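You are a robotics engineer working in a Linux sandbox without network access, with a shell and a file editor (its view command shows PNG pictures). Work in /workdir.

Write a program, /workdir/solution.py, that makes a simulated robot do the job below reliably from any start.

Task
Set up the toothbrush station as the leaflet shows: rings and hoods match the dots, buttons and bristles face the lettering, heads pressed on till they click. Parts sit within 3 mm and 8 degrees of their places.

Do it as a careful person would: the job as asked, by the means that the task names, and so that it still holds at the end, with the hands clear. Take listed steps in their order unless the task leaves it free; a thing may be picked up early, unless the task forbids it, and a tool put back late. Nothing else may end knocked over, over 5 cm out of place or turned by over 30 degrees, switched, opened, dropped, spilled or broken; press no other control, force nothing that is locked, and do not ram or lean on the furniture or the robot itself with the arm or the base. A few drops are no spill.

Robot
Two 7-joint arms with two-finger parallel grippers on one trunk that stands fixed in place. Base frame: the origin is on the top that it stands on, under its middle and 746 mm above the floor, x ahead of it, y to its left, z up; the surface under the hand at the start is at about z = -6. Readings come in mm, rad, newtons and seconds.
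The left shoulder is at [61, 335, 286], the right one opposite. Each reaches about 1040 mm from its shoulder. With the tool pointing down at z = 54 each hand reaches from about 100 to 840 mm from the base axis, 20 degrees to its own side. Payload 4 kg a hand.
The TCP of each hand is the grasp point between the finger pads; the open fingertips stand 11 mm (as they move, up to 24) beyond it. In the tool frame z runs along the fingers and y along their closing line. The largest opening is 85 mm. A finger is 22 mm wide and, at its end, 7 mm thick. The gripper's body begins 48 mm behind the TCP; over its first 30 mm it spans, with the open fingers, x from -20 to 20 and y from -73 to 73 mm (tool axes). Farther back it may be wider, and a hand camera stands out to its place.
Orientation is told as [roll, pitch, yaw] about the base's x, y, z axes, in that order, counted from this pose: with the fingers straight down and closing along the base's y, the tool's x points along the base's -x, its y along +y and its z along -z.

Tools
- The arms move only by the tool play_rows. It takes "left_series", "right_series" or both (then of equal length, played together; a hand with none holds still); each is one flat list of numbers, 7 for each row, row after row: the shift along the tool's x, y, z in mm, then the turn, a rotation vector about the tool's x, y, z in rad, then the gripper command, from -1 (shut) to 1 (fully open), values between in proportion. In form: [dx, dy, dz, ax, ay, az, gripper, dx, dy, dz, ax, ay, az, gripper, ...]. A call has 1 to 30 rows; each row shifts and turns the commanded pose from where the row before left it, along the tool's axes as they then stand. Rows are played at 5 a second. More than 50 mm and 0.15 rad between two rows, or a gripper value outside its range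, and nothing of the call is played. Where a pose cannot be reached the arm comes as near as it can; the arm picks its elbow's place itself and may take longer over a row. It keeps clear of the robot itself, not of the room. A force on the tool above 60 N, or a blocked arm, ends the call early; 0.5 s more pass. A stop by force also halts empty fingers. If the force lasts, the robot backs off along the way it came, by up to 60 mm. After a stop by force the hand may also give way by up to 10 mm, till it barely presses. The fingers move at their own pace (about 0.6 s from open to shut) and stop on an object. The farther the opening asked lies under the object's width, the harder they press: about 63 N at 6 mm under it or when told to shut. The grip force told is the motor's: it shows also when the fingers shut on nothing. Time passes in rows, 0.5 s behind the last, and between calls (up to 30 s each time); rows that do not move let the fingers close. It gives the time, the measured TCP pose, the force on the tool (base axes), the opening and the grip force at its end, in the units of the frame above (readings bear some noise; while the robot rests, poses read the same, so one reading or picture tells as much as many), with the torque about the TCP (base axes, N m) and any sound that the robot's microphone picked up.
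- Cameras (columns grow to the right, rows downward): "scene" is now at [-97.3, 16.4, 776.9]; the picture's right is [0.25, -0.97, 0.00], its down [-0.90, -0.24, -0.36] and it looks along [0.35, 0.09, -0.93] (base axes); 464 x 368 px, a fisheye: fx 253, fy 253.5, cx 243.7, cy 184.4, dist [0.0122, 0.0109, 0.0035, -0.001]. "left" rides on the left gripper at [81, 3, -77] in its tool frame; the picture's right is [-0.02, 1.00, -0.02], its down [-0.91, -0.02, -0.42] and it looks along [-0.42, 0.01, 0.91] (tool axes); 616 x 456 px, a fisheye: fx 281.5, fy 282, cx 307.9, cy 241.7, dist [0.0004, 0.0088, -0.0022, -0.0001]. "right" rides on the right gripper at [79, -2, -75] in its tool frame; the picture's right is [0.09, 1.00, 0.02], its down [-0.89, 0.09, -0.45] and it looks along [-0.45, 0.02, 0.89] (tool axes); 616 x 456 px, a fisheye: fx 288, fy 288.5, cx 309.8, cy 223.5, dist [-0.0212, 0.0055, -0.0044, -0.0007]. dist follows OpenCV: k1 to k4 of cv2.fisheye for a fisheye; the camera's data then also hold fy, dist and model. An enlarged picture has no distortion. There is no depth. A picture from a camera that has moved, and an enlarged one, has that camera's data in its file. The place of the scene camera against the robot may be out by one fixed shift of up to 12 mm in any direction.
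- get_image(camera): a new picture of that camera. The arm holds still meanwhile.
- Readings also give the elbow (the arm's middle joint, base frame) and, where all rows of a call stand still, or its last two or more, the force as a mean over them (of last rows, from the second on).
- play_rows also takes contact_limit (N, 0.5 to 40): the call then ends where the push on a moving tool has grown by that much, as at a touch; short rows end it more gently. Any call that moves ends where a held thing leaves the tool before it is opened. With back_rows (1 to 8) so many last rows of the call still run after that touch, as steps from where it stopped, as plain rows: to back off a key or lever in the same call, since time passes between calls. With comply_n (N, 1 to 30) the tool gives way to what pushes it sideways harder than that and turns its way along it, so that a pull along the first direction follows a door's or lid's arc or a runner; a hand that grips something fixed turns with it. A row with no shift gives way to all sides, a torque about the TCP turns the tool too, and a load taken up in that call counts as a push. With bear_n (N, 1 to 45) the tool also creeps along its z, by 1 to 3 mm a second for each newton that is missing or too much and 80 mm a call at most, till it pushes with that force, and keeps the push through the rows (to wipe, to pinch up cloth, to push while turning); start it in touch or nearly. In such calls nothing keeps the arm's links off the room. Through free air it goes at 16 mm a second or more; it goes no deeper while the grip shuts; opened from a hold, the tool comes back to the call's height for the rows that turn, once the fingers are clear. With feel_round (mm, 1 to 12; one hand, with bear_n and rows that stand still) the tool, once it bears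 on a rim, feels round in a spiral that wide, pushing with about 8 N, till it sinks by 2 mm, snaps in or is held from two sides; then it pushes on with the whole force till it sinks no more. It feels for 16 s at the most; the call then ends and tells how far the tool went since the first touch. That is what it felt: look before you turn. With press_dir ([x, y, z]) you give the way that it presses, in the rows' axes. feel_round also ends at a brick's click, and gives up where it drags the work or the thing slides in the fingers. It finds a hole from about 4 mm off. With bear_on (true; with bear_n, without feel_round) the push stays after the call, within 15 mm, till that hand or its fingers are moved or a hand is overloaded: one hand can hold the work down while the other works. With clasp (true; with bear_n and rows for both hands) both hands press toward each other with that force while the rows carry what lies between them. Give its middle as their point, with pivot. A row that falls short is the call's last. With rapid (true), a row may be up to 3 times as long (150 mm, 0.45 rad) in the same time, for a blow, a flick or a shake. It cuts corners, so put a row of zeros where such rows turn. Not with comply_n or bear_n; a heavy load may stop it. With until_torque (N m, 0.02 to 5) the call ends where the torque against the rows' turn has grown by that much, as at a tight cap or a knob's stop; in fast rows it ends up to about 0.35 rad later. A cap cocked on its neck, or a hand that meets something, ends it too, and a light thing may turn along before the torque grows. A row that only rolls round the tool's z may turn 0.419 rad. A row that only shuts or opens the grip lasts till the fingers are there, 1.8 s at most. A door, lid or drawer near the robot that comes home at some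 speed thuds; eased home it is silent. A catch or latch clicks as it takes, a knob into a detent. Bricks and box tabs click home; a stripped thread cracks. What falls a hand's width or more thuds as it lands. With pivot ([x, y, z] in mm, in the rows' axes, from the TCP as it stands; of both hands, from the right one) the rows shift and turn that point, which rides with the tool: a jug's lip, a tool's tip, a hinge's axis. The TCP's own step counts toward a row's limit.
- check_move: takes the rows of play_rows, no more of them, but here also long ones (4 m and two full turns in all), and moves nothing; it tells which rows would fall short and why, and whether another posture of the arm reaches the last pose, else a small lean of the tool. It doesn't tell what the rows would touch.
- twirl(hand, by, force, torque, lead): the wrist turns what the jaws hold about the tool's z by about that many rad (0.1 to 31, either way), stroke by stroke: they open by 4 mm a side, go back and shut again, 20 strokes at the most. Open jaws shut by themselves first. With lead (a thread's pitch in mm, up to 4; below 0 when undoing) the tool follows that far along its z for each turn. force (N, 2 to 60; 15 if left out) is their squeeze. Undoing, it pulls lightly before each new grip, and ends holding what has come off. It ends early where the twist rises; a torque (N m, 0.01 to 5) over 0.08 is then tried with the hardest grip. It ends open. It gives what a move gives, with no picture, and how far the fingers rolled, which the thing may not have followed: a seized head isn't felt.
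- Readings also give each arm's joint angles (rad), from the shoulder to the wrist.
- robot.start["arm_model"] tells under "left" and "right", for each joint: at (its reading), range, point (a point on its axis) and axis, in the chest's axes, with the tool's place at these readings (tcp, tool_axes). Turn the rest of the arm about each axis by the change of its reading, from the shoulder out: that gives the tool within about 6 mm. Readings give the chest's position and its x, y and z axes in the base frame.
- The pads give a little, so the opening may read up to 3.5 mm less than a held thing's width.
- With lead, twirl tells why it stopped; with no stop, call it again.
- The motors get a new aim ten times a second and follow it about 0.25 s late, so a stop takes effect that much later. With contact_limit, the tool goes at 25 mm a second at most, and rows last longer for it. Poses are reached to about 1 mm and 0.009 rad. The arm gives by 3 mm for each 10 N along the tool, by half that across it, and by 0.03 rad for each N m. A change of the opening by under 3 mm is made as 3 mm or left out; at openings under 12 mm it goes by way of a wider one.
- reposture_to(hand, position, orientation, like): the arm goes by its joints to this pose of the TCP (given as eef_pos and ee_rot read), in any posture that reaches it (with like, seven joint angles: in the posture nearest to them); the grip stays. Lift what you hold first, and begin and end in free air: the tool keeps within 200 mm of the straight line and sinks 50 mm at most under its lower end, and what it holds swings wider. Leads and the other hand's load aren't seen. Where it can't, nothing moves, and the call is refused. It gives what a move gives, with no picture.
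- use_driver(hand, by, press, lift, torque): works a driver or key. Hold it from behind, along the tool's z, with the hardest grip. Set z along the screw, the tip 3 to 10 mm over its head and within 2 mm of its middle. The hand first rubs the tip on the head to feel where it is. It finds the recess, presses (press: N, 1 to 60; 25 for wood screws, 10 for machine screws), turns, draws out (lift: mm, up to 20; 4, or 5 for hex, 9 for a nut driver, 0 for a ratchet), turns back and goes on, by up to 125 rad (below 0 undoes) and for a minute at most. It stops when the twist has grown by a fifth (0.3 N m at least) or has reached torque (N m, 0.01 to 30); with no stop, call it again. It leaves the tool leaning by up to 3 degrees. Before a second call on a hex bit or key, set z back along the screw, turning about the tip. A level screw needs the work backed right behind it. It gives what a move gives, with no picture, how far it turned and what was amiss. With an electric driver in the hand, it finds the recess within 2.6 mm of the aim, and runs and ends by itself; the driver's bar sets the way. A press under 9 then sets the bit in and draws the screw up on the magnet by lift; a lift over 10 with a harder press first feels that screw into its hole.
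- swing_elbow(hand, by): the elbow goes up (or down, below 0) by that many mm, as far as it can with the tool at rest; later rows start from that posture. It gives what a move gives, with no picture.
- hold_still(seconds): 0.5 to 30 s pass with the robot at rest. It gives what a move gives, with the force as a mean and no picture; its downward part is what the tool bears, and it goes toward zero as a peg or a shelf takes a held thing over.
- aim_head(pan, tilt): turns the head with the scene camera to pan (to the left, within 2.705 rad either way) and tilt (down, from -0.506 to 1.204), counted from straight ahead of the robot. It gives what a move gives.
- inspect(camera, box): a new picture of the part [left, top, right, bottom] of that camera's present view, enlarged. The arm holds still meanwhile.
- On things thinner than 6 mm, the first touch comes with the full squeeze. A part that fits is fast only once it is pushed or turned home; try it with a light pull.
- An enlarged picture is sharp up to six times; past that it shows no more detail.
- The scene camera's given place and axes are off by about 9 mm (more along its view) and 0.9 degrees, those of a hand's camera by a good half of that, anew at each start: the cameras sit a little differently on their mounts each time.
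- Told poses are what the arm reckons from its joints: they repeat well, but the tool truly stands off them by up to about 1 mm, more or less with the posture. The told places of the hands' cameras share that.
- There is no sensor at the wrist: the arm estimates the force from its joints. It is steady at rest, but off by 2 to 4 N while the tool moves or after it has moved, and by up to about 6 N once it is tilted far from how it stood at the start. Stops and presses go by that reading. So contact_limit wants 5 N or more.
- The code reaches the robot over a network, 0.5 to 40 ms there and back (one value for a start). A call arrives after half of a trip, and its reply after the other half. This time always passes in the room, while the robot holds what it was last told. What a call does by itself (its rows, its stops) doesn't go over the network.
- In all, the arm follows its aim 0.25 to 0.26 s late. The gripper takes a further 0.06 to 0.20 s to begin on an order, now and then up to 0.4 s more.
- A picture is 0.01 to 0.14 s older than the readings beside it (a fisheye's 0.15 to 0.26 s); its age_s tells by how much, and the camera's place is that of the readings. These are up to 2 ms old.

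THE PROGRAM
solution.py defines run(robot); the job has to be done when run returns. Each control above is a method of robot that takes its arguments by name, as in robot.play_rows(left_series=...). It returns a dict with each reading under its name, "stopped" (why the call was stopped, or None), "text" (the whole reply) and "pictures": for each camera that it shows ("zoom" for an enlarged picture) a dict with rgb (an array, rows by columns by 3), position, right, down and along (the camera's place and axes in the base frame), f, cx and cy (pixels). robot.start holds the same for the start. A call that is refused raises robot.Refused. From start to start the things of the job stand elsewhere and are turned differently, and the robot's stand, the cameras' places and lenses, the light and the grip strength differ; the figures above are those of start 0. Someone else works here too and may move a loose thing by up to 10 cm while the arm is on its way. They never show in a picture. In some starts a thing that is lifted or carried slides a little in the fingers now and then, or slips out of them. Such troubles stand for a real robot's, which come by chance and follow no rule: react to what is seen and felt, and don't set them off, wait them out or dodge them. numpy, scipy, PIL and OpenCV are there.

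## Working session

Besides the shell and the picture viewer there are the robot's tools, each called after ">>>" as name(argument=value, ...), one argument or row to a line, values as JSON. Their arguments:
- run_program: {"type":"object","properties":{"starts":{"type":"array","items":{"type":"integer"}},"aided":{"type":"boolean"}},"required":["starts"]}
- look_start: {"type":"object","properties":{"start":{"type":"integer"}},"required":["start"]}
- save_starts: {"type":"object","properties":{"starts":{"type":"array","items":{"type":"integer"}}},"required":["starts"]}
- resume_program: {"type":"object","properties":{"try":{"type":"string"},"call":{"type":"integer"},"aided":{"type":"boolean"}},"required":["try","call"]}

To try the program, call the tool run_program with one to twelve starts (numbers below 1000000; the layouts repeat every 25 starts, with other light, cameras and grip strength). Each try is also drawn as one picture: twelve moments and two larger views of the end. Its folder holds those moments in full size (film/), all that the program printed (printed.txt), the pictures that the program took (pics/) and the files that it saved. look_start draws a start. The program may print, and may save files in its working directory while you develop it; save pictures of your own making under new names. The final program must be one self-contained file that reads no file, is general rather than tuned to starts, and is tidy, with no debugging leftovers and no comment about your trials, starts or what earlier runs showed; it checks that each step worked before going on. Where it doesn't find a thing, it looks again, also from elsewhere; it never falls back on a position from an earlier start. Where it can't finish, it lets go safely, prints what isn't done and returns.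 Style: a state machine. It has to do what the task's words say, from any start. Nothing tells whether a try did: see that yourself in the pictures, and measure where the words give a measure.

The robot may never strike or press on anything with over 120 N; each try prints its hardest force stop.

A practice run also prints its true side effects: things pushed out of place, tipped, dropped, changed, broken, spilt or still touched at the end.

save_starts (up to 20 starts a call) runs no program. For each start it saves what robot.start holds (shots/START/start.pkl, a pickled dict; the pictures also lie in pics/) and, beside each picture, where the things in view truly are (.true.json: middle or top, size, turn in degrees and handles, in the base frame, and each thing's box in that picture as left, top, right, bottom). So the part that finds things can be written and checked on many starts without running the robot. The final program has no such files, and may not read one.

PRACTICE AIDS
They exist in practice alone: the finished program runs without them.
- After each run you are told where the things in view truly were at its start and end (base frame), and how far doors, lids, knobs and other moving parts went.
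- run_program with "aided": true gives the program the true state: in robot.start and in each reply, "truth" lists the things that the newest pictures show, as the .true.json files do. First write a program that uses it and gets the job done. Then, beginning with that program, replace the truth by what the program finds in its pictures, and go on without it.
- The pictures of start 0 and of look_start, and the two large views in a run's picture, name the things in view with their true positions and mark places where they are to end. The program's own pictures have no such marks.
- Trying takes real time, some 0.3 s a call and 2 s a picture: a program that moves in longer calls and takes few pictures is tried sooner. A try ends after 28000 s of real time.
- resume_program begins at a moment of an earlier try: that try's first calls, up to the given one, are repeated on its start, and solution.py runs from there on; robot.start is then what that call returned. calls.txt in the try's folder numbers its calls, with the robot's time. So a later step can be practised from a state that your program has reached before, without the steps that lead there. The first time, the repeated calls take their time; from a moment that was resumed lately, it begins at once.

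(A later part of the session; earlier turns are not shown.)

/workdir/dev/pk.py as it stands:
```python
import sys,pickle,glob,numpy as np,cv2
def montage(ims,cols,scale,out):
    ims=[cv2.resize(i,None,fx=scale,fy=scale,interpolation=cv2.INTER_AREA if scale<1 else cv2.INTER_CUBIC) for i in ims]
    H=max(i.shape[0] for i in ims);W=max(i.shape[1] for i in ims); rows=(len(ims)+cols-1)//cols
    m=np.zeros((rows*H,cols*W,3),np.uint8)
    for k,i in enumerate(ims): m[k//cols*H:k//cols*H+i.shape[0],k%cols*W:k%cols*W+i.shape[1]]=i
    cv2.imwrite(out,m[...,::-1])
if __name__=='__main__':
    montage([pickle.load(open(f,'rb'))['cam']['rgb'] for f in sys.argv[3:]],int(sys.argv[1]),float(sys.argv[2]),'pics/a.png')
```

```bash
cd /workdir && cat src/j_scene.py; cat dev/hook.py dev/drop.py
```

```text
# ---------------------------------------------------------------- what is where

TABLE = np.array([[-80.0, -680.0], [760.0, 620.0]])
TRUNK = [lathe("foot", (-10, 50), (45, 50)), Solid("block", corners((-80, 50), (-35, 35), (45, 112))),
         Solid("mast", corners((-100, 25), (-25, 25), (112, 800)))]


class Scene:
    """The parts, and the props among which they stand: station, leaflet, board and rack."""

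    def __init__(self, station, shoulders):
        self.robot = TRUNK + [lathe("arm", (-300, 55), (55, 55)).moved(shift(shoulder)) for shoulder in shoulders]
        self.props = {"station": station}
        self.parts = []
        self.table = station.pose[2, 3]

    @property
    def station(self):
        return self.props["station"]

    def things(self, *but):
        return [thing for thing in (*self.props.values(), *self.parts) if thing not in but]

    def blockers(self, thing, *but):
        """The solids that may hide some of a thing."""
        near = [other for other in self.things(thing, *but) if other.top > thing.bottom + 1
                and norm(other.middle - thing.middle) < 2 * other.shape.radius + thing.shape.radius + 60]
        return self.robot + [solid for other in near for solid in other.solids()]

    def prisms(self, *but):
        """The room that a hand has to keep out of."""
        prisms = [Prism(solid.points, 7) for solid in self.robot]
        for thing in self.things(*but):
            if thing.kind == "leaflet":
                prisms += [Prism(thing.point(corners((-210, 210), (y, 186), [38 + 1.73 * y])), 6)
                           for y in range(0, 150, 19)]
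            else:
                prisms += [Prism(solid.points) for solid in thing.solids()]
        return prisms

    def courses(self, start, goal):
        """Points to go by from a start to a goal: none, or such that lead along the station's front or back."""
        (start_x, *_), (goal_x, *_) = apply(inverse(self.station.pose), [start, goal])
        yield ()
        for y in (-110, 115):
            via = apply(self.station.pose, [(np.clip(start_x, -215, 215), y, 0), (goal_x, y, 0)])
            yield from (via, via[1:])

    def risk(self, poses, body):
        """How bad a way is for a load: its length, with more weight where it is high or above an awkward place."""
        spots = np.array(poses)[:, :3, 3]
        posts = [Prism(solid.points) for solid in self.robot]
        props = [Prism(self.props[kind].points()) for kind in self.props.keys() & {"station", "leaflet"}]
        room = np.min([post.beside(spots) - 40 for post in posts] + [prop.beside(spots) for prop in props], 0)
        weights = 0.1 + spots[:, 2] / 1000 + ramp(room, 50, 0)
        grazes = any(post.gap(apply(pose, body)) < 12 for pose in poses[1:-1] for post in posts)
        return norm(np.diff(spots, axis=0)) @ weights[1:] + 1000 * grazes

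    def relief(self, points):
        """The heights of what lies under points, wells and open vessels included."""
        heights = np.full(points.shape[:-1], self.table)
        for thing in self.things():
            for prism in (Prism(solid.points, -1.5) for solid in thing.solids()):
                inside = prism.beside(points)
                tops = np.where(inside < 0, prism.top, self.table)
                if thing.kind in ("tray", "beaker") and lean_of(thing.pose) < 0.3:
                    tops[inside < -1] = thing.bottom + 2
                for rim, _ in thing.shape.marks[-len(WELLS):] if thing.kind in ("station", "rack") else ():
                    tops[Prism(apply(thing.pose, rim), 1.5).beside(points) < 0] -= 21 * thing.scale
                heights = np.maximum(heights, tops)
        return heights

    def find_leaflet(self, views):
        """The leaflet stands beyond the station."""
        model, best = resting(Thing("leaflet", 1.0, np.eye(4)), -Z), 0.35
        for place in self.station.point(corners((-270, -90, 90, 270), (240, 400), [0])):
            thing = model.at(shift(place) @ model.pose)
            thing, standout = close_in(thing, best_views(thing, views, 12), period=2 * np.pi)
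            if standout > best:
                best = standout
                self.props["leaflet"] = fit(thing, best_views(thing, views, 12), (5, 5, 0, 0, 0, 0.05), reach=6)

    def find_board(self, views):
        """The board is the wooden rectangle of about its size."""
        step, size = 2.0, np.ptp(SHAPES["board"].points, axis=0)
        wood = (coverage("wood", views, TABLE, step, [self.table + size[2]]) > 0.4).astype(np.uint8)
        for operation, cells in ((cv2.MORPH_OPEN, 3), (cv2.MORPH_CLOSE, 21), (cv2.MORPH_OPEN, 41)):
            wood = cv2.morphologyEx(wood, operation, cv2.getStructuringElement(cv2.MORPH_ELLIPSE, (cells, cells)))
        for border in cv2.findContours(wood, cv2.RETR_EXTERNAL, cv2.CHAIN_APPROX_NONE)[0]:
            centre, sides, angle = cv2.minAreaRect(border)
            scale = np.r_[max(sides) * step, min(sides) * step, size[2]] / size
            if np.abs(scale - 1).max() < 0.25:
                yaw = np.radians(angle) + QUARTER * (sides[0] < sides[1])
                self.props["board"] = Thing("board", scale, standing((*(TABLE[0] + step * np.array(centre)), self.table), yaw))

    def find_rack(self, handle, views):
        """Finds the rack round a handle that stands in it. If it has turned, so have the other handles."""
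        foot, old = handle.pose[:3, 3], self.rack_of(handle)
        model = Thing("rack", self.station.scale, np.eye(4))
        sockets = [apply(inverse(old.pose), foot)] if old else model.point(RACK_SOCKETS[:2])
        yaws = yaw_of(old.pose) + np.arange(-1, 1, 0.05) if old else np.arange(0, 2 * np.pi, 0.05)
        guesses = [model.at(at_height(standing(foot, yaw) @ shift(-socket), self.table)) for socket in sockets for yaw in yaws]
        views = best_views(handle, views, 6, self.robot)
        standouts = np.array([contrast(guess, views, np.zeros((1, 3)), 4)[0] for guess in guesses])
        if standouts.max() > 0.25:
            rack = fit(guesses[standouts.argmax()], views, (2, 2, 0, 0, 0, 0.03), self.blockers(handle, old) + handle.solids())
            for part in self.parts if old else ():
                if part is not handle and self.rack_of(part):
                    part.pose = rack.pose @ inverse(old.pose) @ part.pose
            self.props["rack"] = rack

    def floors(self, model, area):
        """Where a part may rest: (height, area, test of a place) for the table and the top of each prop."""
        tops = {kind: Prism(prop.points()) for kind, prop in self.props.items()}
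        yield self.table, area, lambda place: all(top.beside(place) > -8 for top in tops.values())
        if model.kind == "handle" and lean_of(model.pose) < 0.1:
            yield self.table + RACK_SOCKETS[0, 2] * model.scale, area, lambda place: tops["station"].beside(place) > 0
        for kind in tops.keys() - {"leaflet"}:
            within = np.clip(area_round(self.props[kind].points(), 25), *area)
            if np.ptp(within, axis=0).min() > 20:
                yield tops[kind].top, within, lambda place, top=tops[kind]: top.beside(place) < 10

    def flat_guesses(self, model, count, views, area, sides):
        """Where a part may lie on one of these sides."""
        for side in sides:
            model = resting(model, side)
            period = 2 * np.pi / (SYMMETRY[model.kind] if side[2] else 1)
            for z, within, bears in self.floors(model, area):
                for place in blobs(model, views, within, z, count + 4):
                    thing = model.at(shift(place + Z * z) @ model.pose)
                    if bears(place) and not self.taken(thing):
                        thing, standout = close_in(thing, best_views(thing, views, 5, self.robot), self.blockers(thing), period)
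                        if standout > 0.15:
                            yield thing

    def appraise(self, thing, views, spread):
        """A guess fitted to the views, and how well they bear it out."""
        views, blockers = best_views(thing, views, 5, self.robot), self.blockers(thing)
        thing = fit(thing, views, spread, blockers, reach=2 * spread[2] + 1.5)
        standout = contrast(thing, views, np.zeros((1, 3)), 1.2, blockers)[0]
        return agreement(thing, views, blockers)[0] + standout / 2, thing

    def adopt(self, rated, count, least, views):
        """Adds up to count of the best rated things to the parts, and returns them."""
        found = []
        for rating, thing in sorted(rated, key=lambda entry: -entry[0]):
            if len(found) < count and rating > least and not self.taken(thing):
                thing.pose = oriented(thing, best_views(thing, views, 10, self.robot), self.blockers(thing)).pose
                found.append(thing)
                self.parts.append(thing)
        return found

    def free_poses(self, part, sides):
        """Poses of a part resting on these sides, at a few places on the table with room round them."""
        plane = grid(np.arange(150, 500, 20), np.arange(-460, 400, 20), self.table)
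        room = np.min([prism.beside(plane) - min(prism.top, 300) / 6 for prism in self.prisms(part)], 0)
        rests = [resting(part, side).pose for side in sides]
        return [standing(plane[index], yaw) @ rest for index in peaks(room, 5, 25, 5) for rest in rests
                for yaw in np.arange(0, 6.2 / (SYMMETRY[part.kind] if abs(rest[2, 2]) > 0.9 else 1), np.pi / 6)]

    def taken(self, thing):
        """Whether a known part or the robot fills the place of this one."""
        solids = self.robot + [solid for part in self.parts for solid in part.solids()]
        return (any(norm(part.middle - thing.middle) < 13 for part in self.parts)
                or any(solid.holds(thing.middle, 3) for solid in solids))

    def rack_of(self, part):
        """The rack, if this part stands in it."""
        rack = self.props.get("rack")
        return rack if rack and Prism(rack.points()).gap(part.point([(0, 0, 5)])) < 0 else None

    def rack_rose(self, views, handle, rise):
        """Whether views show that the rack came along with a handle that was raised so far."""
        rack, foot = self.props["rack"], handle.pose[:3, 3]
        ends = rack.point([(-112, 0, 0), (112, 0, 0)])
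        hinge = ends[norm(ends - foot).argmax()]
        tipped = shift(hinge) @ turn(np.cross(foot - hinge, Z) * rise / norm(foot - hinge) ** 2) @ shift(-hinge)
        blockers = self.blockers(rack) + [solid for view in views for solid in view.screens]
        guesses = [close_in(rack.at(change @ rack.pose), views, blockers)[0] for change in (np.eye(4), tipped, shift(Z * rise))]
        seen = best_fit([rack, *guesses], views, (2, 2, 1, 0.02, 0.01, 0.03), blockers, shift(foot))
        return (apply(seen.pose @ inverse(rack.pose), foot) - foot)[2] > rise / 2

    def in_sight(self, thing, view):
        """The share of a thing's contour that other things leave open to a view."""
        return len(contour(thing, view, self.blockers(thing)).points) / (len(contour(thing, view).points) + 1)

    def track(self, thing, views, spread):
        """Fits a thing anew if the last view that can show it has it about there. Returns False if it hasn't."""
        views = [view for view in views if self.in_sight(thing, view) > 0.3]
        if not views:
            return True
        blockers = self.blockers(thing)
        found = best_fit([thing, close_in(thing, views, blockers)[0]], views, spread, blockers)
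        edges, paint = agreement(found, views[-1:], blockers)
        there = edges > 0.5 and paint > 0.15
        if there:
            thing.pose = found.pose
        return there

    def gone(self, thing, view):
        """Whether a view shows a thing's place clearly, and empty."""
        if view.shows(thing.points()).mean() < 0.9 or self.in_sight(thing, view) < 0.7:
            return False
        blockers = self.blockers(thing)
        edges, paint = agreement(fit(thing, [view], ON_SUPPORT, blockers), [view], blockers)
        return edges + paint / 2 < 0.35
import pickle,time
_LOG=open('log.txt','w'); _N=[0,0]
np.set_printoptions(precision=2,suppress=True,linewidth=200)
def log(*a): print(*a,file=_LOG,flush=True)
class Spy:
    def __init__(s,robot):
        s._r=robot; s.start=robot.start; s.Refused=robot.Refused; s.truth=robot.start.get('truth')
    def __getattr__(s,k):
        f=getattr(s._r,k)
        def g(**kw):
            try: r=f(**kw)
            except s.Refused as e:
                log('   REFUSED',k,e); raise
            _N[0]+=1; s.last=r
            if r.get('pictures'): s.truth=r.get('truth')
            h=kw.get('hand') or ('left' if 'left_series' in kw else 'right')
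            ex=[l for l in r['text'].split('\n') if l and not l.startswith(('t:','left_','right_','chest','head pan','left joints','right joints'))]
            if h+'_eef_pos' in r:
                o={a:b for a,b in kw.items() if 'series' not in a and a not in('position','orientation','like','hand')}
                log('   #%d %.1f'%(_N[0],r['t']),k[:4],len(kw.get(h+'_series',[]))//7,o or '',h[0],r[h+'_eef_pos'],r[h+'_ee_rot'],'F',r[h+'_ft_force'],'Tz',r[h+'_ft_torque'][2],'o',r[h+'_opening'],r[h+'_gripper_force'],'q',np.round(r[h+'_joint angles'],1).tolist(),r['stopped'] or '',ex or '')
            elif k=='check_move' and 'every row' not in r['text']: log('   #%d'%_N[0],r['text'][:400])
            return r
        return g
_look=Arm.look
def _spy_look(self,points):
    v=_look(self,points); r=self.robot.last; c=dict(r['pictures']['zoom']); v.number=_N[0]
    c['rgb']=cv2.imencode('.png',c['rgb'])[1]
    pickle.dump(dict(cam=c,hand=self.name,pose=self.pose,opening=self.opening,truth=r.get('truth'),correction=self.camera.correction,bias=self.camera.bias,white=self.camera.white,tag=getattr(self,'tag','')),open('v%04d.pkl'%_N[0],'wb'))
    log('   look #%d'%_N[0],getattr(self,'tag',''))
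    return v
Arm.look=_spy_look
def _ps(P): return '(%.1f %.1f %.1f | %.1f° lean %.1f°)'%(*P[:3,3],np.degrees(yaw_of(P)),np.degrees(lean_of(P)))
_J=[None]
def _vs(th):
    c=[t for t in (_J[0].robot.truth or []) if t['name'].endswith(str(th))]
    if not c: return ''
    t=min(c,key=lambda t:norm(th.middle-t['centre']))
    if norm(th.middle-t['centre'])>20 and th.kind in('head','handle','beaker'): return ''
    return ' TRUTH-err %s %.1f° tilt %s'%(np.round(th.middle-t['centre'],1),np.degrees(wrap(yaw_of(th.pose)-np.radians(t['yaw']),2*np.pi/SYMMETRY[th.kind]))*(SYMMETRY[th.kind]<3),t['tilt'])
def _wrap(name):
    f=getattr(Job,name)
    def g(self):
        _J[0]=self
        for a in self.arms: a.tag=name.upper()+(' '+self.move.part.kind if self.move else '')
        log('>>',name.upper(),'#%d'%_N[0]); t=time.process_time()
        K=self.scene.things() if self.scene else []; U=self.unexamined() if self.scene else []; H=self.held; P=None if H is None else self.place; I=[(s,s.part) for s in self.seats if s.part and not s.inspected]
        try: r=f(self)
        except Exception as e: log('!! EXC',name,'#%d'%_N[0],type(e).__name__,[l for l in str(e).split('\n') if not l.startswith(('t:','left_','right_','chest','head pan','left joints','right joints'))]); raise
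        m=self.move
        try:
          if name in('find','search'):
              for th in self.scene.things() if self.scene else ():
                  if th not in K: log(' =' if self.surveys==1 and name=='find' else '!! found' if th in self.scene.parts else ' =',th,_ps(th.pose),np.round(th.scale,3) if th not in self.scene.parts else '',_vs(th))
              for kind,colour in self.missing() if self.scene else ():
                  log('!! missing',kind,colour,[(t['centre'],t['tilt']) for t in self.robot.truth or [] if t['name'].endswith((colour+' ' if colour else '')+kind) and all(norm(p.middle-t['centre'])>10 for p in self.scene.parts)])
          if name=='choose' and r.name=='APPROACH': log('==','#%d'%_N[0],m.part,'' if self.seat else 'TWIST' if self.scene.rack_of(m.part.at(m.goal)) else 'DETOUR !!',m.arm.name,'cost %.1f'%m.cost,'tilt %.2f %.2f'%(np.pi-lean_of(m.pick),np.pi-lean_of(m.goal@m.grasp)),'w %.1f'%m.width,m.opening,'grasp',m.grasp[:3,3],_ps(m.part.pose),'cpu %.1f'%(time.process_time()-t))
          if name=='examine': log(' * examine',[(_ps(p.pose),_vs(p)) for p in U[:1]],'rack',_ps(self.scene.props['rack'].pose) if 'rack' in self.scene.props else '')
          if name=='aim':
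              D=self.held; log(' * aim',m.part,'foot',(D-H)[:3,3],'rot',np.degrees(rotvec(D@inverse(H))),_AG[0],_vs(m.part),'goal',(self.goal-m.goal)[:3,3])
          if name in('insert','press'): log(' *',name,m.part,(m.arm.pose-P)[:3,3],r.name,'clicks',m.arm.clicks)
          if name=='inspect':
              for s,p in I:
                  G=s.goal(self.scene.station); log(' * inspect',p,'OK' if s.part else 'BAD !!',p.middle-p.at(G).middle,'%.1f° lean %.1f°'%(np.degrees(wrap(yaw_of(p.pose)-yaw_of(G),2*np.pi/SYMMETRY[p.kind])),np.degrees(lean_of(p.pose))),getattr(p,'ag',0),_vs(p))
          if r.name in('SEARCH','RECOVER','SURVEY') and name!='prepare' or (name,r.name) in(('verify','INSPECT'),('insert','AIM'),('approach','CHOOSE')): log('!!',name,'->',r.name,'#%d'%_N[0],m and m.part,[str(p) for p in self.lost])
          if name in('choose','aim','press','inspect','search','recover'):
              R=self.robot; self.robot=None
              for a in self.arms: a.robot=None
              try: open('job%04d_%s.pkl'%(_N[0],r.name),'wb').write(_dumps(self))
              finally:
                  self.robot=R
                  for a in self.arms: a.robot=R
        except Exception:
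          import traceback; log('!! HOOK',traceback.format_exc())
        return r
    setattr(Job,name,g)
import io
class _P(pickle.Pickler):
    def persistent_id(s,o):
        if isinstance(o,type) and globals().get(o.__name__) is o: return o.__name__
class _U(pickle.Unpickler):
    def persistent_load(s,n): return globals()[n]
def _dumps(o): b=io.BytesIO(); _P(b).dump(o); return b.getvalue()
if 'Job' in globals():
    for _s in State:
        if hasattr(Job,_s.name.lower()): _wrap(_s.name.lower())
    _track=Scene.track
    def _tr(self,th,*a,**k):
        P=th.pose; r=_track(self,th,*a,**k); log(' * track',th,r,(th.pose-P)[:3,3],'%.1f°'%np.degrees(wrap(yaw_of(th.pose)-yaw_of(P))),_AG[0],_vs(th)); return r
    Scene.track=_tr
if 'run' in globals(): run2=run
def run(robot):
    robot=Spy(robot); t0=time.time()
    try: run2(robot)
    except Exception:
        import traceback; print(traceback.format_exc()[-300:]); log(traceback.format_exc())
    log('wall',time.time()-t0,'cpu',time.process_time())
def load_job(robot,path):
    j=_U(open('/workdir/runs/'+path,'rb')).load(); j.robot=robot
    for a in j.arms: a.robot=robot; a.read(robot.start); a.aim=a.pose if norm((a.aim-a.pose)[:3,3])>14 else a.aim
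    _N[0]=int(path.split('job')[-1][:4])
    return j
_play=Arm.play
def _pl(self,rows,goal,**o):
    r=_play(self,rows,goal,**o)
    if norm(np.array(rows).ravel())>0: log('     err',self.name[0],self.tag.replace(' ','_'),len(rows),'feel' if o else 'move',int(r),*np.round((self.pose-goal)[:3,3],1),*np.round(rotvec(self.pose@inverse(goal))*1000))
    return r
Arm.play=_pl
_AG=[0]; _ag=agreement
def agreement(th,*a,**k):
    r=_ag(th,*a,**k); _AG[0]=th.ag=np.array(r); return r
_D=dict(rng=None,t=None,n=collections.Counter())
DROP=globals().get('DROP',dict(timer=0.5,tray=0.5,beaker=0.3,handle=0.2,ring=0.3,head=0.3,hood=0.35))
_grasp0=Job.grasp
def _grasp(self):
    if _D['rng'] is None: _D['rng']=np.random.default_rng(int(abs(sum(self.robot.start['left_eef_pos']))*10)+globals().get('SEED',0))
    r=_grasp0(self); g=_D['rng']; k=self.move.part.kind; _D['t']=None
    if r is State.LIFT and self.seat and self.seat.tries==1 and g.random()<DROP.get(k,0): _D['t']=g.uniform(0,6.5)
    return r
Job.grasp=_grasp
_play0=Arm.play
def _dplay(self,rows,goal,**o):
    if _D['t'] is not None and self.tag.split()[0] in('CARRY','AIM'):
        k=int(_D['t']/0.2)
        if k<len(rows) or self.tag.startswith('AIM'):
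            _D['t']=None; k=min(k,len(rows)-1); asked=self.asked; rows=list(rows)+[np.zeros(6)]*4
            while k>24: self.robot.play_rows(**self.series(rows[:20])); rows=rows[20:]; k-=20
            a=self.series(rows[:max(k-2,0)]); self.asked=self.opening+7; b=self.series(rows[max(k-2,0):k+3]); self.asked=asked
            self.read(self.robot.play_rows(**{n:a[n]+b[n] for n in a})); self.aim=self.pose; raise Halted('FORCED DROP %s'%self.pose[:3,3].round())
        _D['t']-=0.2*len(rows)
    return _play0(self,rows,goal,**o)
Arm.play=_dplay
_swing0=Arm.swing
def _dswing(self,pose,*a):
    if _D['t'] is not None and self.tag.split()[0]=='CARRY' and not a:
        f=_D['t']/3.5; _D['t']-=3.5
        if f<1:
            _D['t']=None; q=self.joints*(1-f)+f*self.posture(pose,strict=False); asked=self.asked
            _swing0(self,at_height(self.reached(q),pose[2,3]),q); self.grip(self.opening+7); self.asked=asked; raise Halted('FORCED DROP %s'%self.pose[:3,3].round())
    return _swing0(self,pose,*a)
Arm.swing=_dswing
```

```bash
cd /workdir && cat src/h_arm.py; cat dev/t14.py; cat dev/lib.py | head -60; ls runs | tail -30; nproc
```

```text
# ---------------------------------------------------------------- an arm

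ROW_TIME = 0.2
TRAVEL_Z = 330.0
GIVE = 0.33  # mm for each newton along the tool
TOLD_ZERO = np.diag([-1.0, 1.0, -1.0])


class Halted(Exception):
    """A move ended before its goal."""


class Arm:
    """One arm with its hand camera. aim is the commanded pose of the tool, pose the measured one."""

    def __init__(self, robot, name):
        self.robot = robot
        self.name = name
        model = robot.start["arm_model"][name]
        axes, points = np.array(model["axis"]), np.array(model["point"])
        self.shoulder = np.array(robot.start["chest position"]) + (*points[0, :2], points[1, 2])
        self.side = np.sign(self.shoulder[1])
        links = np.diff([points[1], points[3], points[5], model["tcp"]], axis=0)
        self.links = norm(links)
        self.senses = np.sign([axes[0, 2], 1, 1, 1, axes[4] @ links[1], 1, axes[6] @ links[2]])
        self.asked = FULL_OPENING
        self.clicks = 0
        self.failed = []
        picture = robot.start["pictures"][name]
        self.camera = Camera(name, picture)
        self.read(robot.start)
        self.aim = self.pose
        self.mount = inverse(self.pose) @ told_pose(picture)

    def read(self, reply):
        self.pose = shift(reply[f"{self.name}_eef_pos"] + self.camera.bias)
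        self.pose[:3, :3] = Rotation.from_euler("xyz", reply[f"{self.name}_ee_rot"]).as_matrix() @ TOLD_ZERO
        self.force = np.array(reply.get(f"{self.name}_mean force", reply[f"{self.name}_ft_force"]))
        self.opening = reply[f"{self.name}_opening"]
        self.squeeze = reply[f"{self.name}_gripper_force"]
        self.joints = np.array(reply[f"{self.name}_joint angles"]) * self.senses
        self.text = reply["text"]
        self.clicks += any(sound in self.text.partition("heard:")[2] for sound in ("snap", "click"))

    def wrist(self, pose):
        """Where the wrist is at a pose of the tool, seen from the shoulder."""
        return pose[:3, 3] - pose[:3, 2] * self.links[2] - self.shoulder

    def posture(self, pose, strict=True):
        """The joint angles that reach a pose with the elbow straight up; if strict, None near a limit."""
        wrist = self.wrist(pose)
        upper, fore, _ = self.links
        span, pan = np.clip(norm(wrist), upper - fore + 1, upper + fore - 1), heading(wrist)
        lift = np.arccos(unit(wrist)[2]) - np.arccos((upper ** 2 + span ** 2 - fore ** 2) / (2 * upper * span))
        bend = np.arccos((span ** 2 - upper ** 2 - fore ** 2) / (2 * upper * fore))
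        rest = inverse(turn(Z * pan) @ turn(Y * (lift + bend))) @ pose @ turn(Z * np.pi)
        twist, nod, roll = heading(rest[:, 2]), lean_of(rest), np.arctan2(rest[2, 1], -rest[2, 0])
        at_mast = self.side * wrist[1] < -275 and abs(pan) > 1.42
        within = (norm(wrist[:2]) > 90 and not at_mast and abs(pan) < 2.6 and 0.35 < bend < 2.49 and abs(twist) < 2.2
                  and 0.15 < nod < 1.95 and abs(roll) < 2.95)
        return np.array([pan, lift, 0.0, bend, twist, nod, roll]) if within or not strict else None

    def reached(self, posture):
        """The tool's pose at these joint angles."""
        pan, lift, swivel, bend, twist, nod, roll = posture
        upper, fore, tool = (Z * length for length in self.links)
        return (standing(self.shoulder, pan) @ turn(Y * lift) @ standing(upper, swivel) @ turn(Y * bend)
                @ standing(fore, twist) @ turn(Y * nod) @ standing(tool, roll + np.pi))

    def overhead(self, pose):
        """The pose at travel height above this one, leaning less if the wrist needs that; None out of reach."""
        pose = at_height(pose, TRAVEL_Z)
        for share in (0, 0.15, 0.3):
            option = pose @ turn(np.cross(pose[2, :3], Z) * share)
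            if self.posture(option) is not None:
                return option
        return None

    def arc(self, goal, least=0):
        """Poses at travel height, from above the tool to above a goal, that keep every joint in its range."""
        start, goal = (at_height(pose, TRAVEL_Z) if self.overhead(pose) is None else self.overhead(pose)
                       for pose in (self.aim, goal))
        first, last = self.posture(start, strict=False), self.posture(goal, strict=False)
        change = last - first
        way = abs(change[0]) * max(norm(self.wrist(pose)[:2]) for pose in (start, goal))
        angle = max(abs(change[6] - change[0]), abs(change[4]))
        count = max(least, way / 40, norm((goal - start)[:3, 3]) / 35, angle / 0.12)
        return [at_height(self.reached(posture), TRAVEL_Z) for posture in np.linspace(first, last, int(count) + 2)]

    def rows(self, poses, speed, turn_speed):
        """Rows that lead from the commanded pose through poses in straight lines."""
        rows, last = [], self.aim
        for pose in poses:
            way, twist = pose[:3, 3] - last[:3, 3], rotvec(inverse(last) @ pose)
            count = int(max(norm(way) / speed, norm(twist) / turn_speed) / ROW_TIME + 0.999)
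            for index in range(count):
                axes = (last @ turn(twist * index / count))[:3, :3]
                rows.append([*(way @ axes / count), *(twist / count)])
            last = pose
        return rows

    def series(self, rows):
        command = np.clip(2 * self.asked / FULL_OPENING - 1, -1, 1)
        return {f"{self.name}_series": [float(value) for row in rows for value in (*row, command)]}

    def play(self, rows, goal, **options):
        """Plays rows that end at goal. Returns whether the tool got there."""
        for first in range(0, len(rows), 30):
            reply = self.robot.play_rows(**self.series(rows[first:first + 30]), **options)
            self.read(reply)
            if reply["stopped"] or "out of reach" in self.text:
                self.aim = self.pose
                return False
        arrived = norm((goal - self.pose)[:3, 3]) < 30
        self.aim = goal if arrived else self.pose
        return arrived

    def move(self, *poses, speed=240.0, turn_speed=0.73, settle=0):
        if not self.play(self.rows(poses, speed, turn_speed) + [np.zeros(6)] * settle, poses[-1]):
            raise Halted(self.text)

    def back_off(self):
        """Takes the hand away from the mast or the arm's own column, and brings the elbow up again."""
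        away = min(((self.aim[:3, 3] - post) * (1, 1, 0) for post in (self.shoulder, X * -40)), key=norm)
        goal = shift(20 * (unit(away) + Z)) @ self.aim
        self.play(self.rows([goal], 150, 0.3), goal)
        with contextlib.suppress(self.robot.Refused):
            self.read(self.robot.swing_elbow(hand=self.name, by=200))

    def feel(self, pose):
        """Goes straight down toward a pose. Returns whether it was stopped on the way, as by a touch."""
        if self.play(self.rows([pose], 25, 0.3), pose, contact_limit=8):
            return False
        self.aim = at_height(pose, self.pose[2, 3])
        return True

    def bear(self, force):
        """Goes down till the tool presses with about that force."""
        for _ in range(3):
            if self.force[2] < force - 6:
                self.move(shift(Z * -GIVE * (force - self.force[2])) @ self.aim, speed=15)

    def ease(self):
        """Takes the pressure off the tool."""
        self.move(at_height(self.aim, self.pose[2, 3]), speed=30)

    def grip(self, opening):
        self.asked = opening
        self.play([np.zeros(6)], self.aim)

    def swing(self, pose, posture=None, splits=3):
        """Goes to a pose by the joints, which brings the elbow up. A way that is refused is halved."""
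        posture = self.posture(pose, strict=False) if posture is None else posture
        angles = Rotation.from_matrix(pose[:3, :3] @ TOLD_ZERO).as_euler("xyz")
        try:
            reply = self.robot.reposture_to(hand=self.name, position=(pose[:3, 3] - self.camera.bias).tolist(),
                                            orientation=angles.tolist(), like=(posture * self.senses).tolist())
        except self.robot.Refused:
            if not splits:
                raise
            halfway = (self.joints + posture) / 2
            self.swing(at_height(self.reached(halfway), (self.aim + pose)[2, 3] / 2), halfway, splits - 1)
            self.swing(pose, posture, splits - 1)
        else:
            self.read(reply)
            self.aim = self.pose if reply["stopped"] else pose
            if reply["stopped"]:
                raise Halted(self.text)

    def manages(self, poses):
        """Whether rows would get the tool through these poses."""
        rows = self.rows(poses[::-(len(poses) // 30 + 1)][::-1], 1e4, 20)
        return not rows or "fall short" not in self.robot.check_move(**self.series(rows))["text"]

    def follow(self, poses, loaded=False):
        """Goes along a way. Where the upper arm stands upright, rows let the elbow wander: an empty hand swings then."""
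        postures = np.array([self.posture(pose, strict=False) for pose in (self.aim, *poses)])
        wanders = (np.abs(self.joints - postures[0]).max() > 0.4
                   or (postures[:, 1].min() < 0.15 and np.ptp(postures[:, 0]) > 0.1))
        if not self.manages(poses) if loaded else wanders:
            height = max(TRAVEL_Z, *(pose[2, 3] for pose in poses))
            self.move(at_height(poses[0], height))
            with contextlib.suppress(self.robot.Refused):
                self.swing(at_height(poses[-1], height))
            poses = [*(at_height(pose, height) for pose in self.arc(poses[-1])), poses[-1]]
        self.move(*poses, settle=2)

    def viewpoint(self, target, distance, azimuth, tilt):
        """The tool's pose at which the camera looks straight at a target from that far."""
        pose = hand_pose((0, 0, 0), azimuth, tilt)
        lens = pose @ self.mount
        return shift(target - lens[:3, 2] * distance - lens[:3, 3]) @ pose

    def before_lens(self, points):
        return apply(inverse(self.pose @ self.mount @ self.camera.correction), points)

    def faces(self, point):
        """Whether a point lies well within the camera's field."""
        right, down, _ = unit(self.before_lens(point))
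        return abs(right) < 0.64 and abs(down) < 0.5

    def solids(self):
        return [solid.moved(self.pose) for solid in (PALM, *finger_solids(round(self.opening)))]

    def look(self, points):
        """A view of the room round these points."""
        if apart(self.aim, self.pose, 1.7, 0.013):
            self.aim = self.pose
        reply = self.robot.inspect(camera=self.name, box=self.camera.box(self.before_lens(points)))
        return View(self.camera, reply["pictures"]["zoom"], self.solids())
from lib import *
def ps(t): return '(%.0f %.0f %.0f° s%.3f)'%(*t.middle[:2],np.degrees(yaw_of(t.pose)),t.scale)
def prep(run):
    V=load(run,['wide','tile','cal','SURVEY','CALIBRATE'],range(130)); cams={}
    for v in V: v.camera=cams.setdefault(v.camera.name,v.camera)
    st=next(s for s in(find_station(v,28) for v in V[::-1]) if s)
    for r in(20,5): S=read_dots(V,st,r); st,e=fit_cameras(S,st)
    balance(V,st); T=[]
    for v in V:
        for t in v.truth or []:
            if not any(u['name']==t['name'] and norm(np.array(u['centre'])-t['centre'])<4 for u in T): T.append(t)
    print(run,len(V),len(S),'%.2f'%e,st.pose[:3,3],'%.3f'%st.scale,[t['foot_top_z'][0] for t in T if 'timer' in t['name']],dot_colours(S))
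    return V,T,st
def report(sc,found,n,T):
    out=[]
    for g in found:
        c=[tthing(t,g.scale) for t in T if t['name'].endswith(str(g))]
        if not c: out.append('?'); continue
        t=min(c,key=lambda t:norm(g.middle-t.middle))
        out.append('%.1f'%norm(g.middle-t.middle)+('/%.0f°'%np.degrees(wrap(yaw_of(g.pose)-yaw_of(t.pose),2*np.pi/SYMMETRY[g.kind])) if SYMMETRY[g.kind]<3 else '')+('L%.1f'%lean_of(g.pose) if lean_of(g.pose)>.2 else ''))
    rest=[r for r,t in sc.rated if all(norm(t.middle-g.middle)>13 for g in found)]
    return ' '.join(out)+' %.2f>%.2f'%(min([r for r,t in sc.rated if t in found]+[9]),max(rest+[0]))+(' MISSING' if len(found)<n else '')
if __name__=='__main__':
  for run in sys.argv[1:]:
    V,T,st=prep(run); sc=Scene(st,[(61,335,286),(61,-335,286)]); t0=time.time()
    sc.find_leaflet(V); sc.find_board(V); print('leaflet',ps(sc.props['leaflet']),'board',(sc.props['board'].scale*(110,75,0))[:2],end=' | ')
    for kind,col,n in[('handle',None,4),('beaker',None,2),('timer',None,1),('tray',None,1),('head',None,4)]+[(k,c,1) for k in('hood','ring') for c in('red','yellow','green','blue')]:
        f=sc.find_parts(kind,col,n,V,TABLE,(-Z,*SIDES[kind]) if kind=='hood' else(-Z,)); print(col or '',kind,report(sc,f,n,T),end=' |')
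        if kind=='handle': sc.find_rack(f[0],V); print('rack',ps(sc.props['rack']),[bool(sc.rack_of(h)) for h in f],end='')
    print(' %.0fs'%(time.time()-t0))
import glob,pickle,sys,time
sys.path.insert(0,'/workdir/dev')
for _f in sorted(glob.glob('/workdir/src/*.py')): exec(compile(open(_f).read(),_f,'exec'))
from pk import montage
np.set_printoptions(precision=2,suppress=True,linewidth=200)
def raw(run):
    return [pickle.load(open(f,'rb')) for f in sorted(glob.glob(f'/workdir/runs/{run}/v*.pkl'))]
def survey(i):
    V=raw(f'007_start{i}')[:36]; cams={}
    for v in V:
        if 'dist' in v['cam']: cams.setdefault(v['hand'],Camera(v['hand'],v['cam']))
    views=[]
    for v in V:
        if 'dist' not in v['cam']:
            w=View(cams[v['hand']],v['cam']); w.tag=v['tag']; w.read=v['read']; views.append(w)
    truth={}
    for v in V:
        for t in v['truth']: truth[(t['name'],tuple(np.round(np.array(t['centre'])/6)))]=t
    T=[]
    for t in truth.values():
        if not any(u['name']==t['name'] and norm(np.array(u['centre'])-t['centre'])<4 for u in T): T.append(t)
    return cams,views,T
_C={}
def load(run,tags=None,nums=None):
    out=[]
    for f in sorted(glob.glob(f'/workdir/runs/{run}/v*.pkl')):
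        n=int(f[-8:-4])
        if nums is not None and n not in nums: continue
        d=pickle.load(open(f,'rb'))
        if tags is not None and not any(t in d['tag'] for t in tags): continue
        d['cam']['rgb']=cv2.imdecode(d['cam']['rgb'],1)
        c=Camera.__new__(Camera); c.name=d['hand']; c.correction=d['correction']; c.white=d['white']; c.bias=d.get('bias',np.zeros(3))
        v=View(c,d['cam'],[s.moved(d['pose']) for s in finger_solids(round(d['opening']))]); v.raw=d['cam']['rgb']; v.tag=d['tag']; v.number=n; v.truth=d['truth']; v.tool=d['pose']; v.opening=d['opening']; out.append(v)
    return out
def label(im,t):
    im=np.ascontiguousarray(im); cv2.putText(im,t,(5,24),0,0.8,(255,255,0),2); return im
def gain(im): return np.clip(im*(200/np.percentile(im,99)),0,255).astype(np.uint8)
def draw(v,things,blockers=(),crop=None,size=300,text=''):
    im=gain(v.raw); k=1; o=np.zeros(2)
    if crop is not None:
        u=v.project(crop); c=(u.min(0)+u.max(0))/2; h=np.ptp(u,axis=0).max()*0.6+6; k=size/(2*h); o=c-h
    else: k=size/im.shape[0]
    im=cv2.warpAffine(v.raw,np.array([[k,0,-o[0]*k],[0,k,-o[1]*k]]),(size,size),flags=cv2.INTER_LINEAR); im=gain(im)
    for t in things:
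        e=contour(t,v,blockers)
        for u,p in zip((v.project(e.points)-o)*k,e.painted): cv2.circle(im,tuple((u*8).round().astype(int).tolist()),6,(255,0,255) if p else(0,255,255),-1,cv2.LINE_AA,3)
    cv2.putText(im,text,(3,14),0,0.45,(255,255,0),1); return im
def tpose(t): return standing([t['centre'][0],t['centre'][1],t['foot_top_z'][0]],np.radians(t['yaw']))@shift((0,1.75*('head' in t['name']),0))
def tthing(t,s):
    w=t['name'].split(); return Thing(w[-1],s,tpose(t),w[0] if w[-1] in('ring','hood') else None)
def tri(obs):
    A=np.zeros((3,3)); b=np.zeros(3)
    for v,u in obs:
        d=unit(v.pose[:3,:3]@np.r_[(np.array(u)-v.centre)/v.focal,1]); M=np.eye(3)-np.outer(d,d); A+=M; b+=M@v.eye
    return np.linalg.solve(A,b)
def onz(v,u,z):
    d=v.pose[:3,:3]@np.r_[(np.array(u)-v.centre)/v.focal,1]; return v.eye+d*(z-v.eye[2])/d[2]
class _U(pickle.Unpickler):
    def persistent_load(s,n): return globals()[n]
def job(run,n): return _U(open(glob.glob(f'/workdir/runs/{run}/job{n:04d}_*.pkl')[0],'rb')).load()
025_start29
025_start30
025_start31
026_start31
028_start25
028_start27
028_start28
028_start30
028_start31
028_start32
029_start31
030_start25
030_start27
030_start28
030_start30
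030_start32
030_start33
030_start34
031_start27
031_start30
032_start30
033_start30
034_start25
034_start26
034_start27
034_start28
034_start29
034_start31
034_start32
034_start34
2
```

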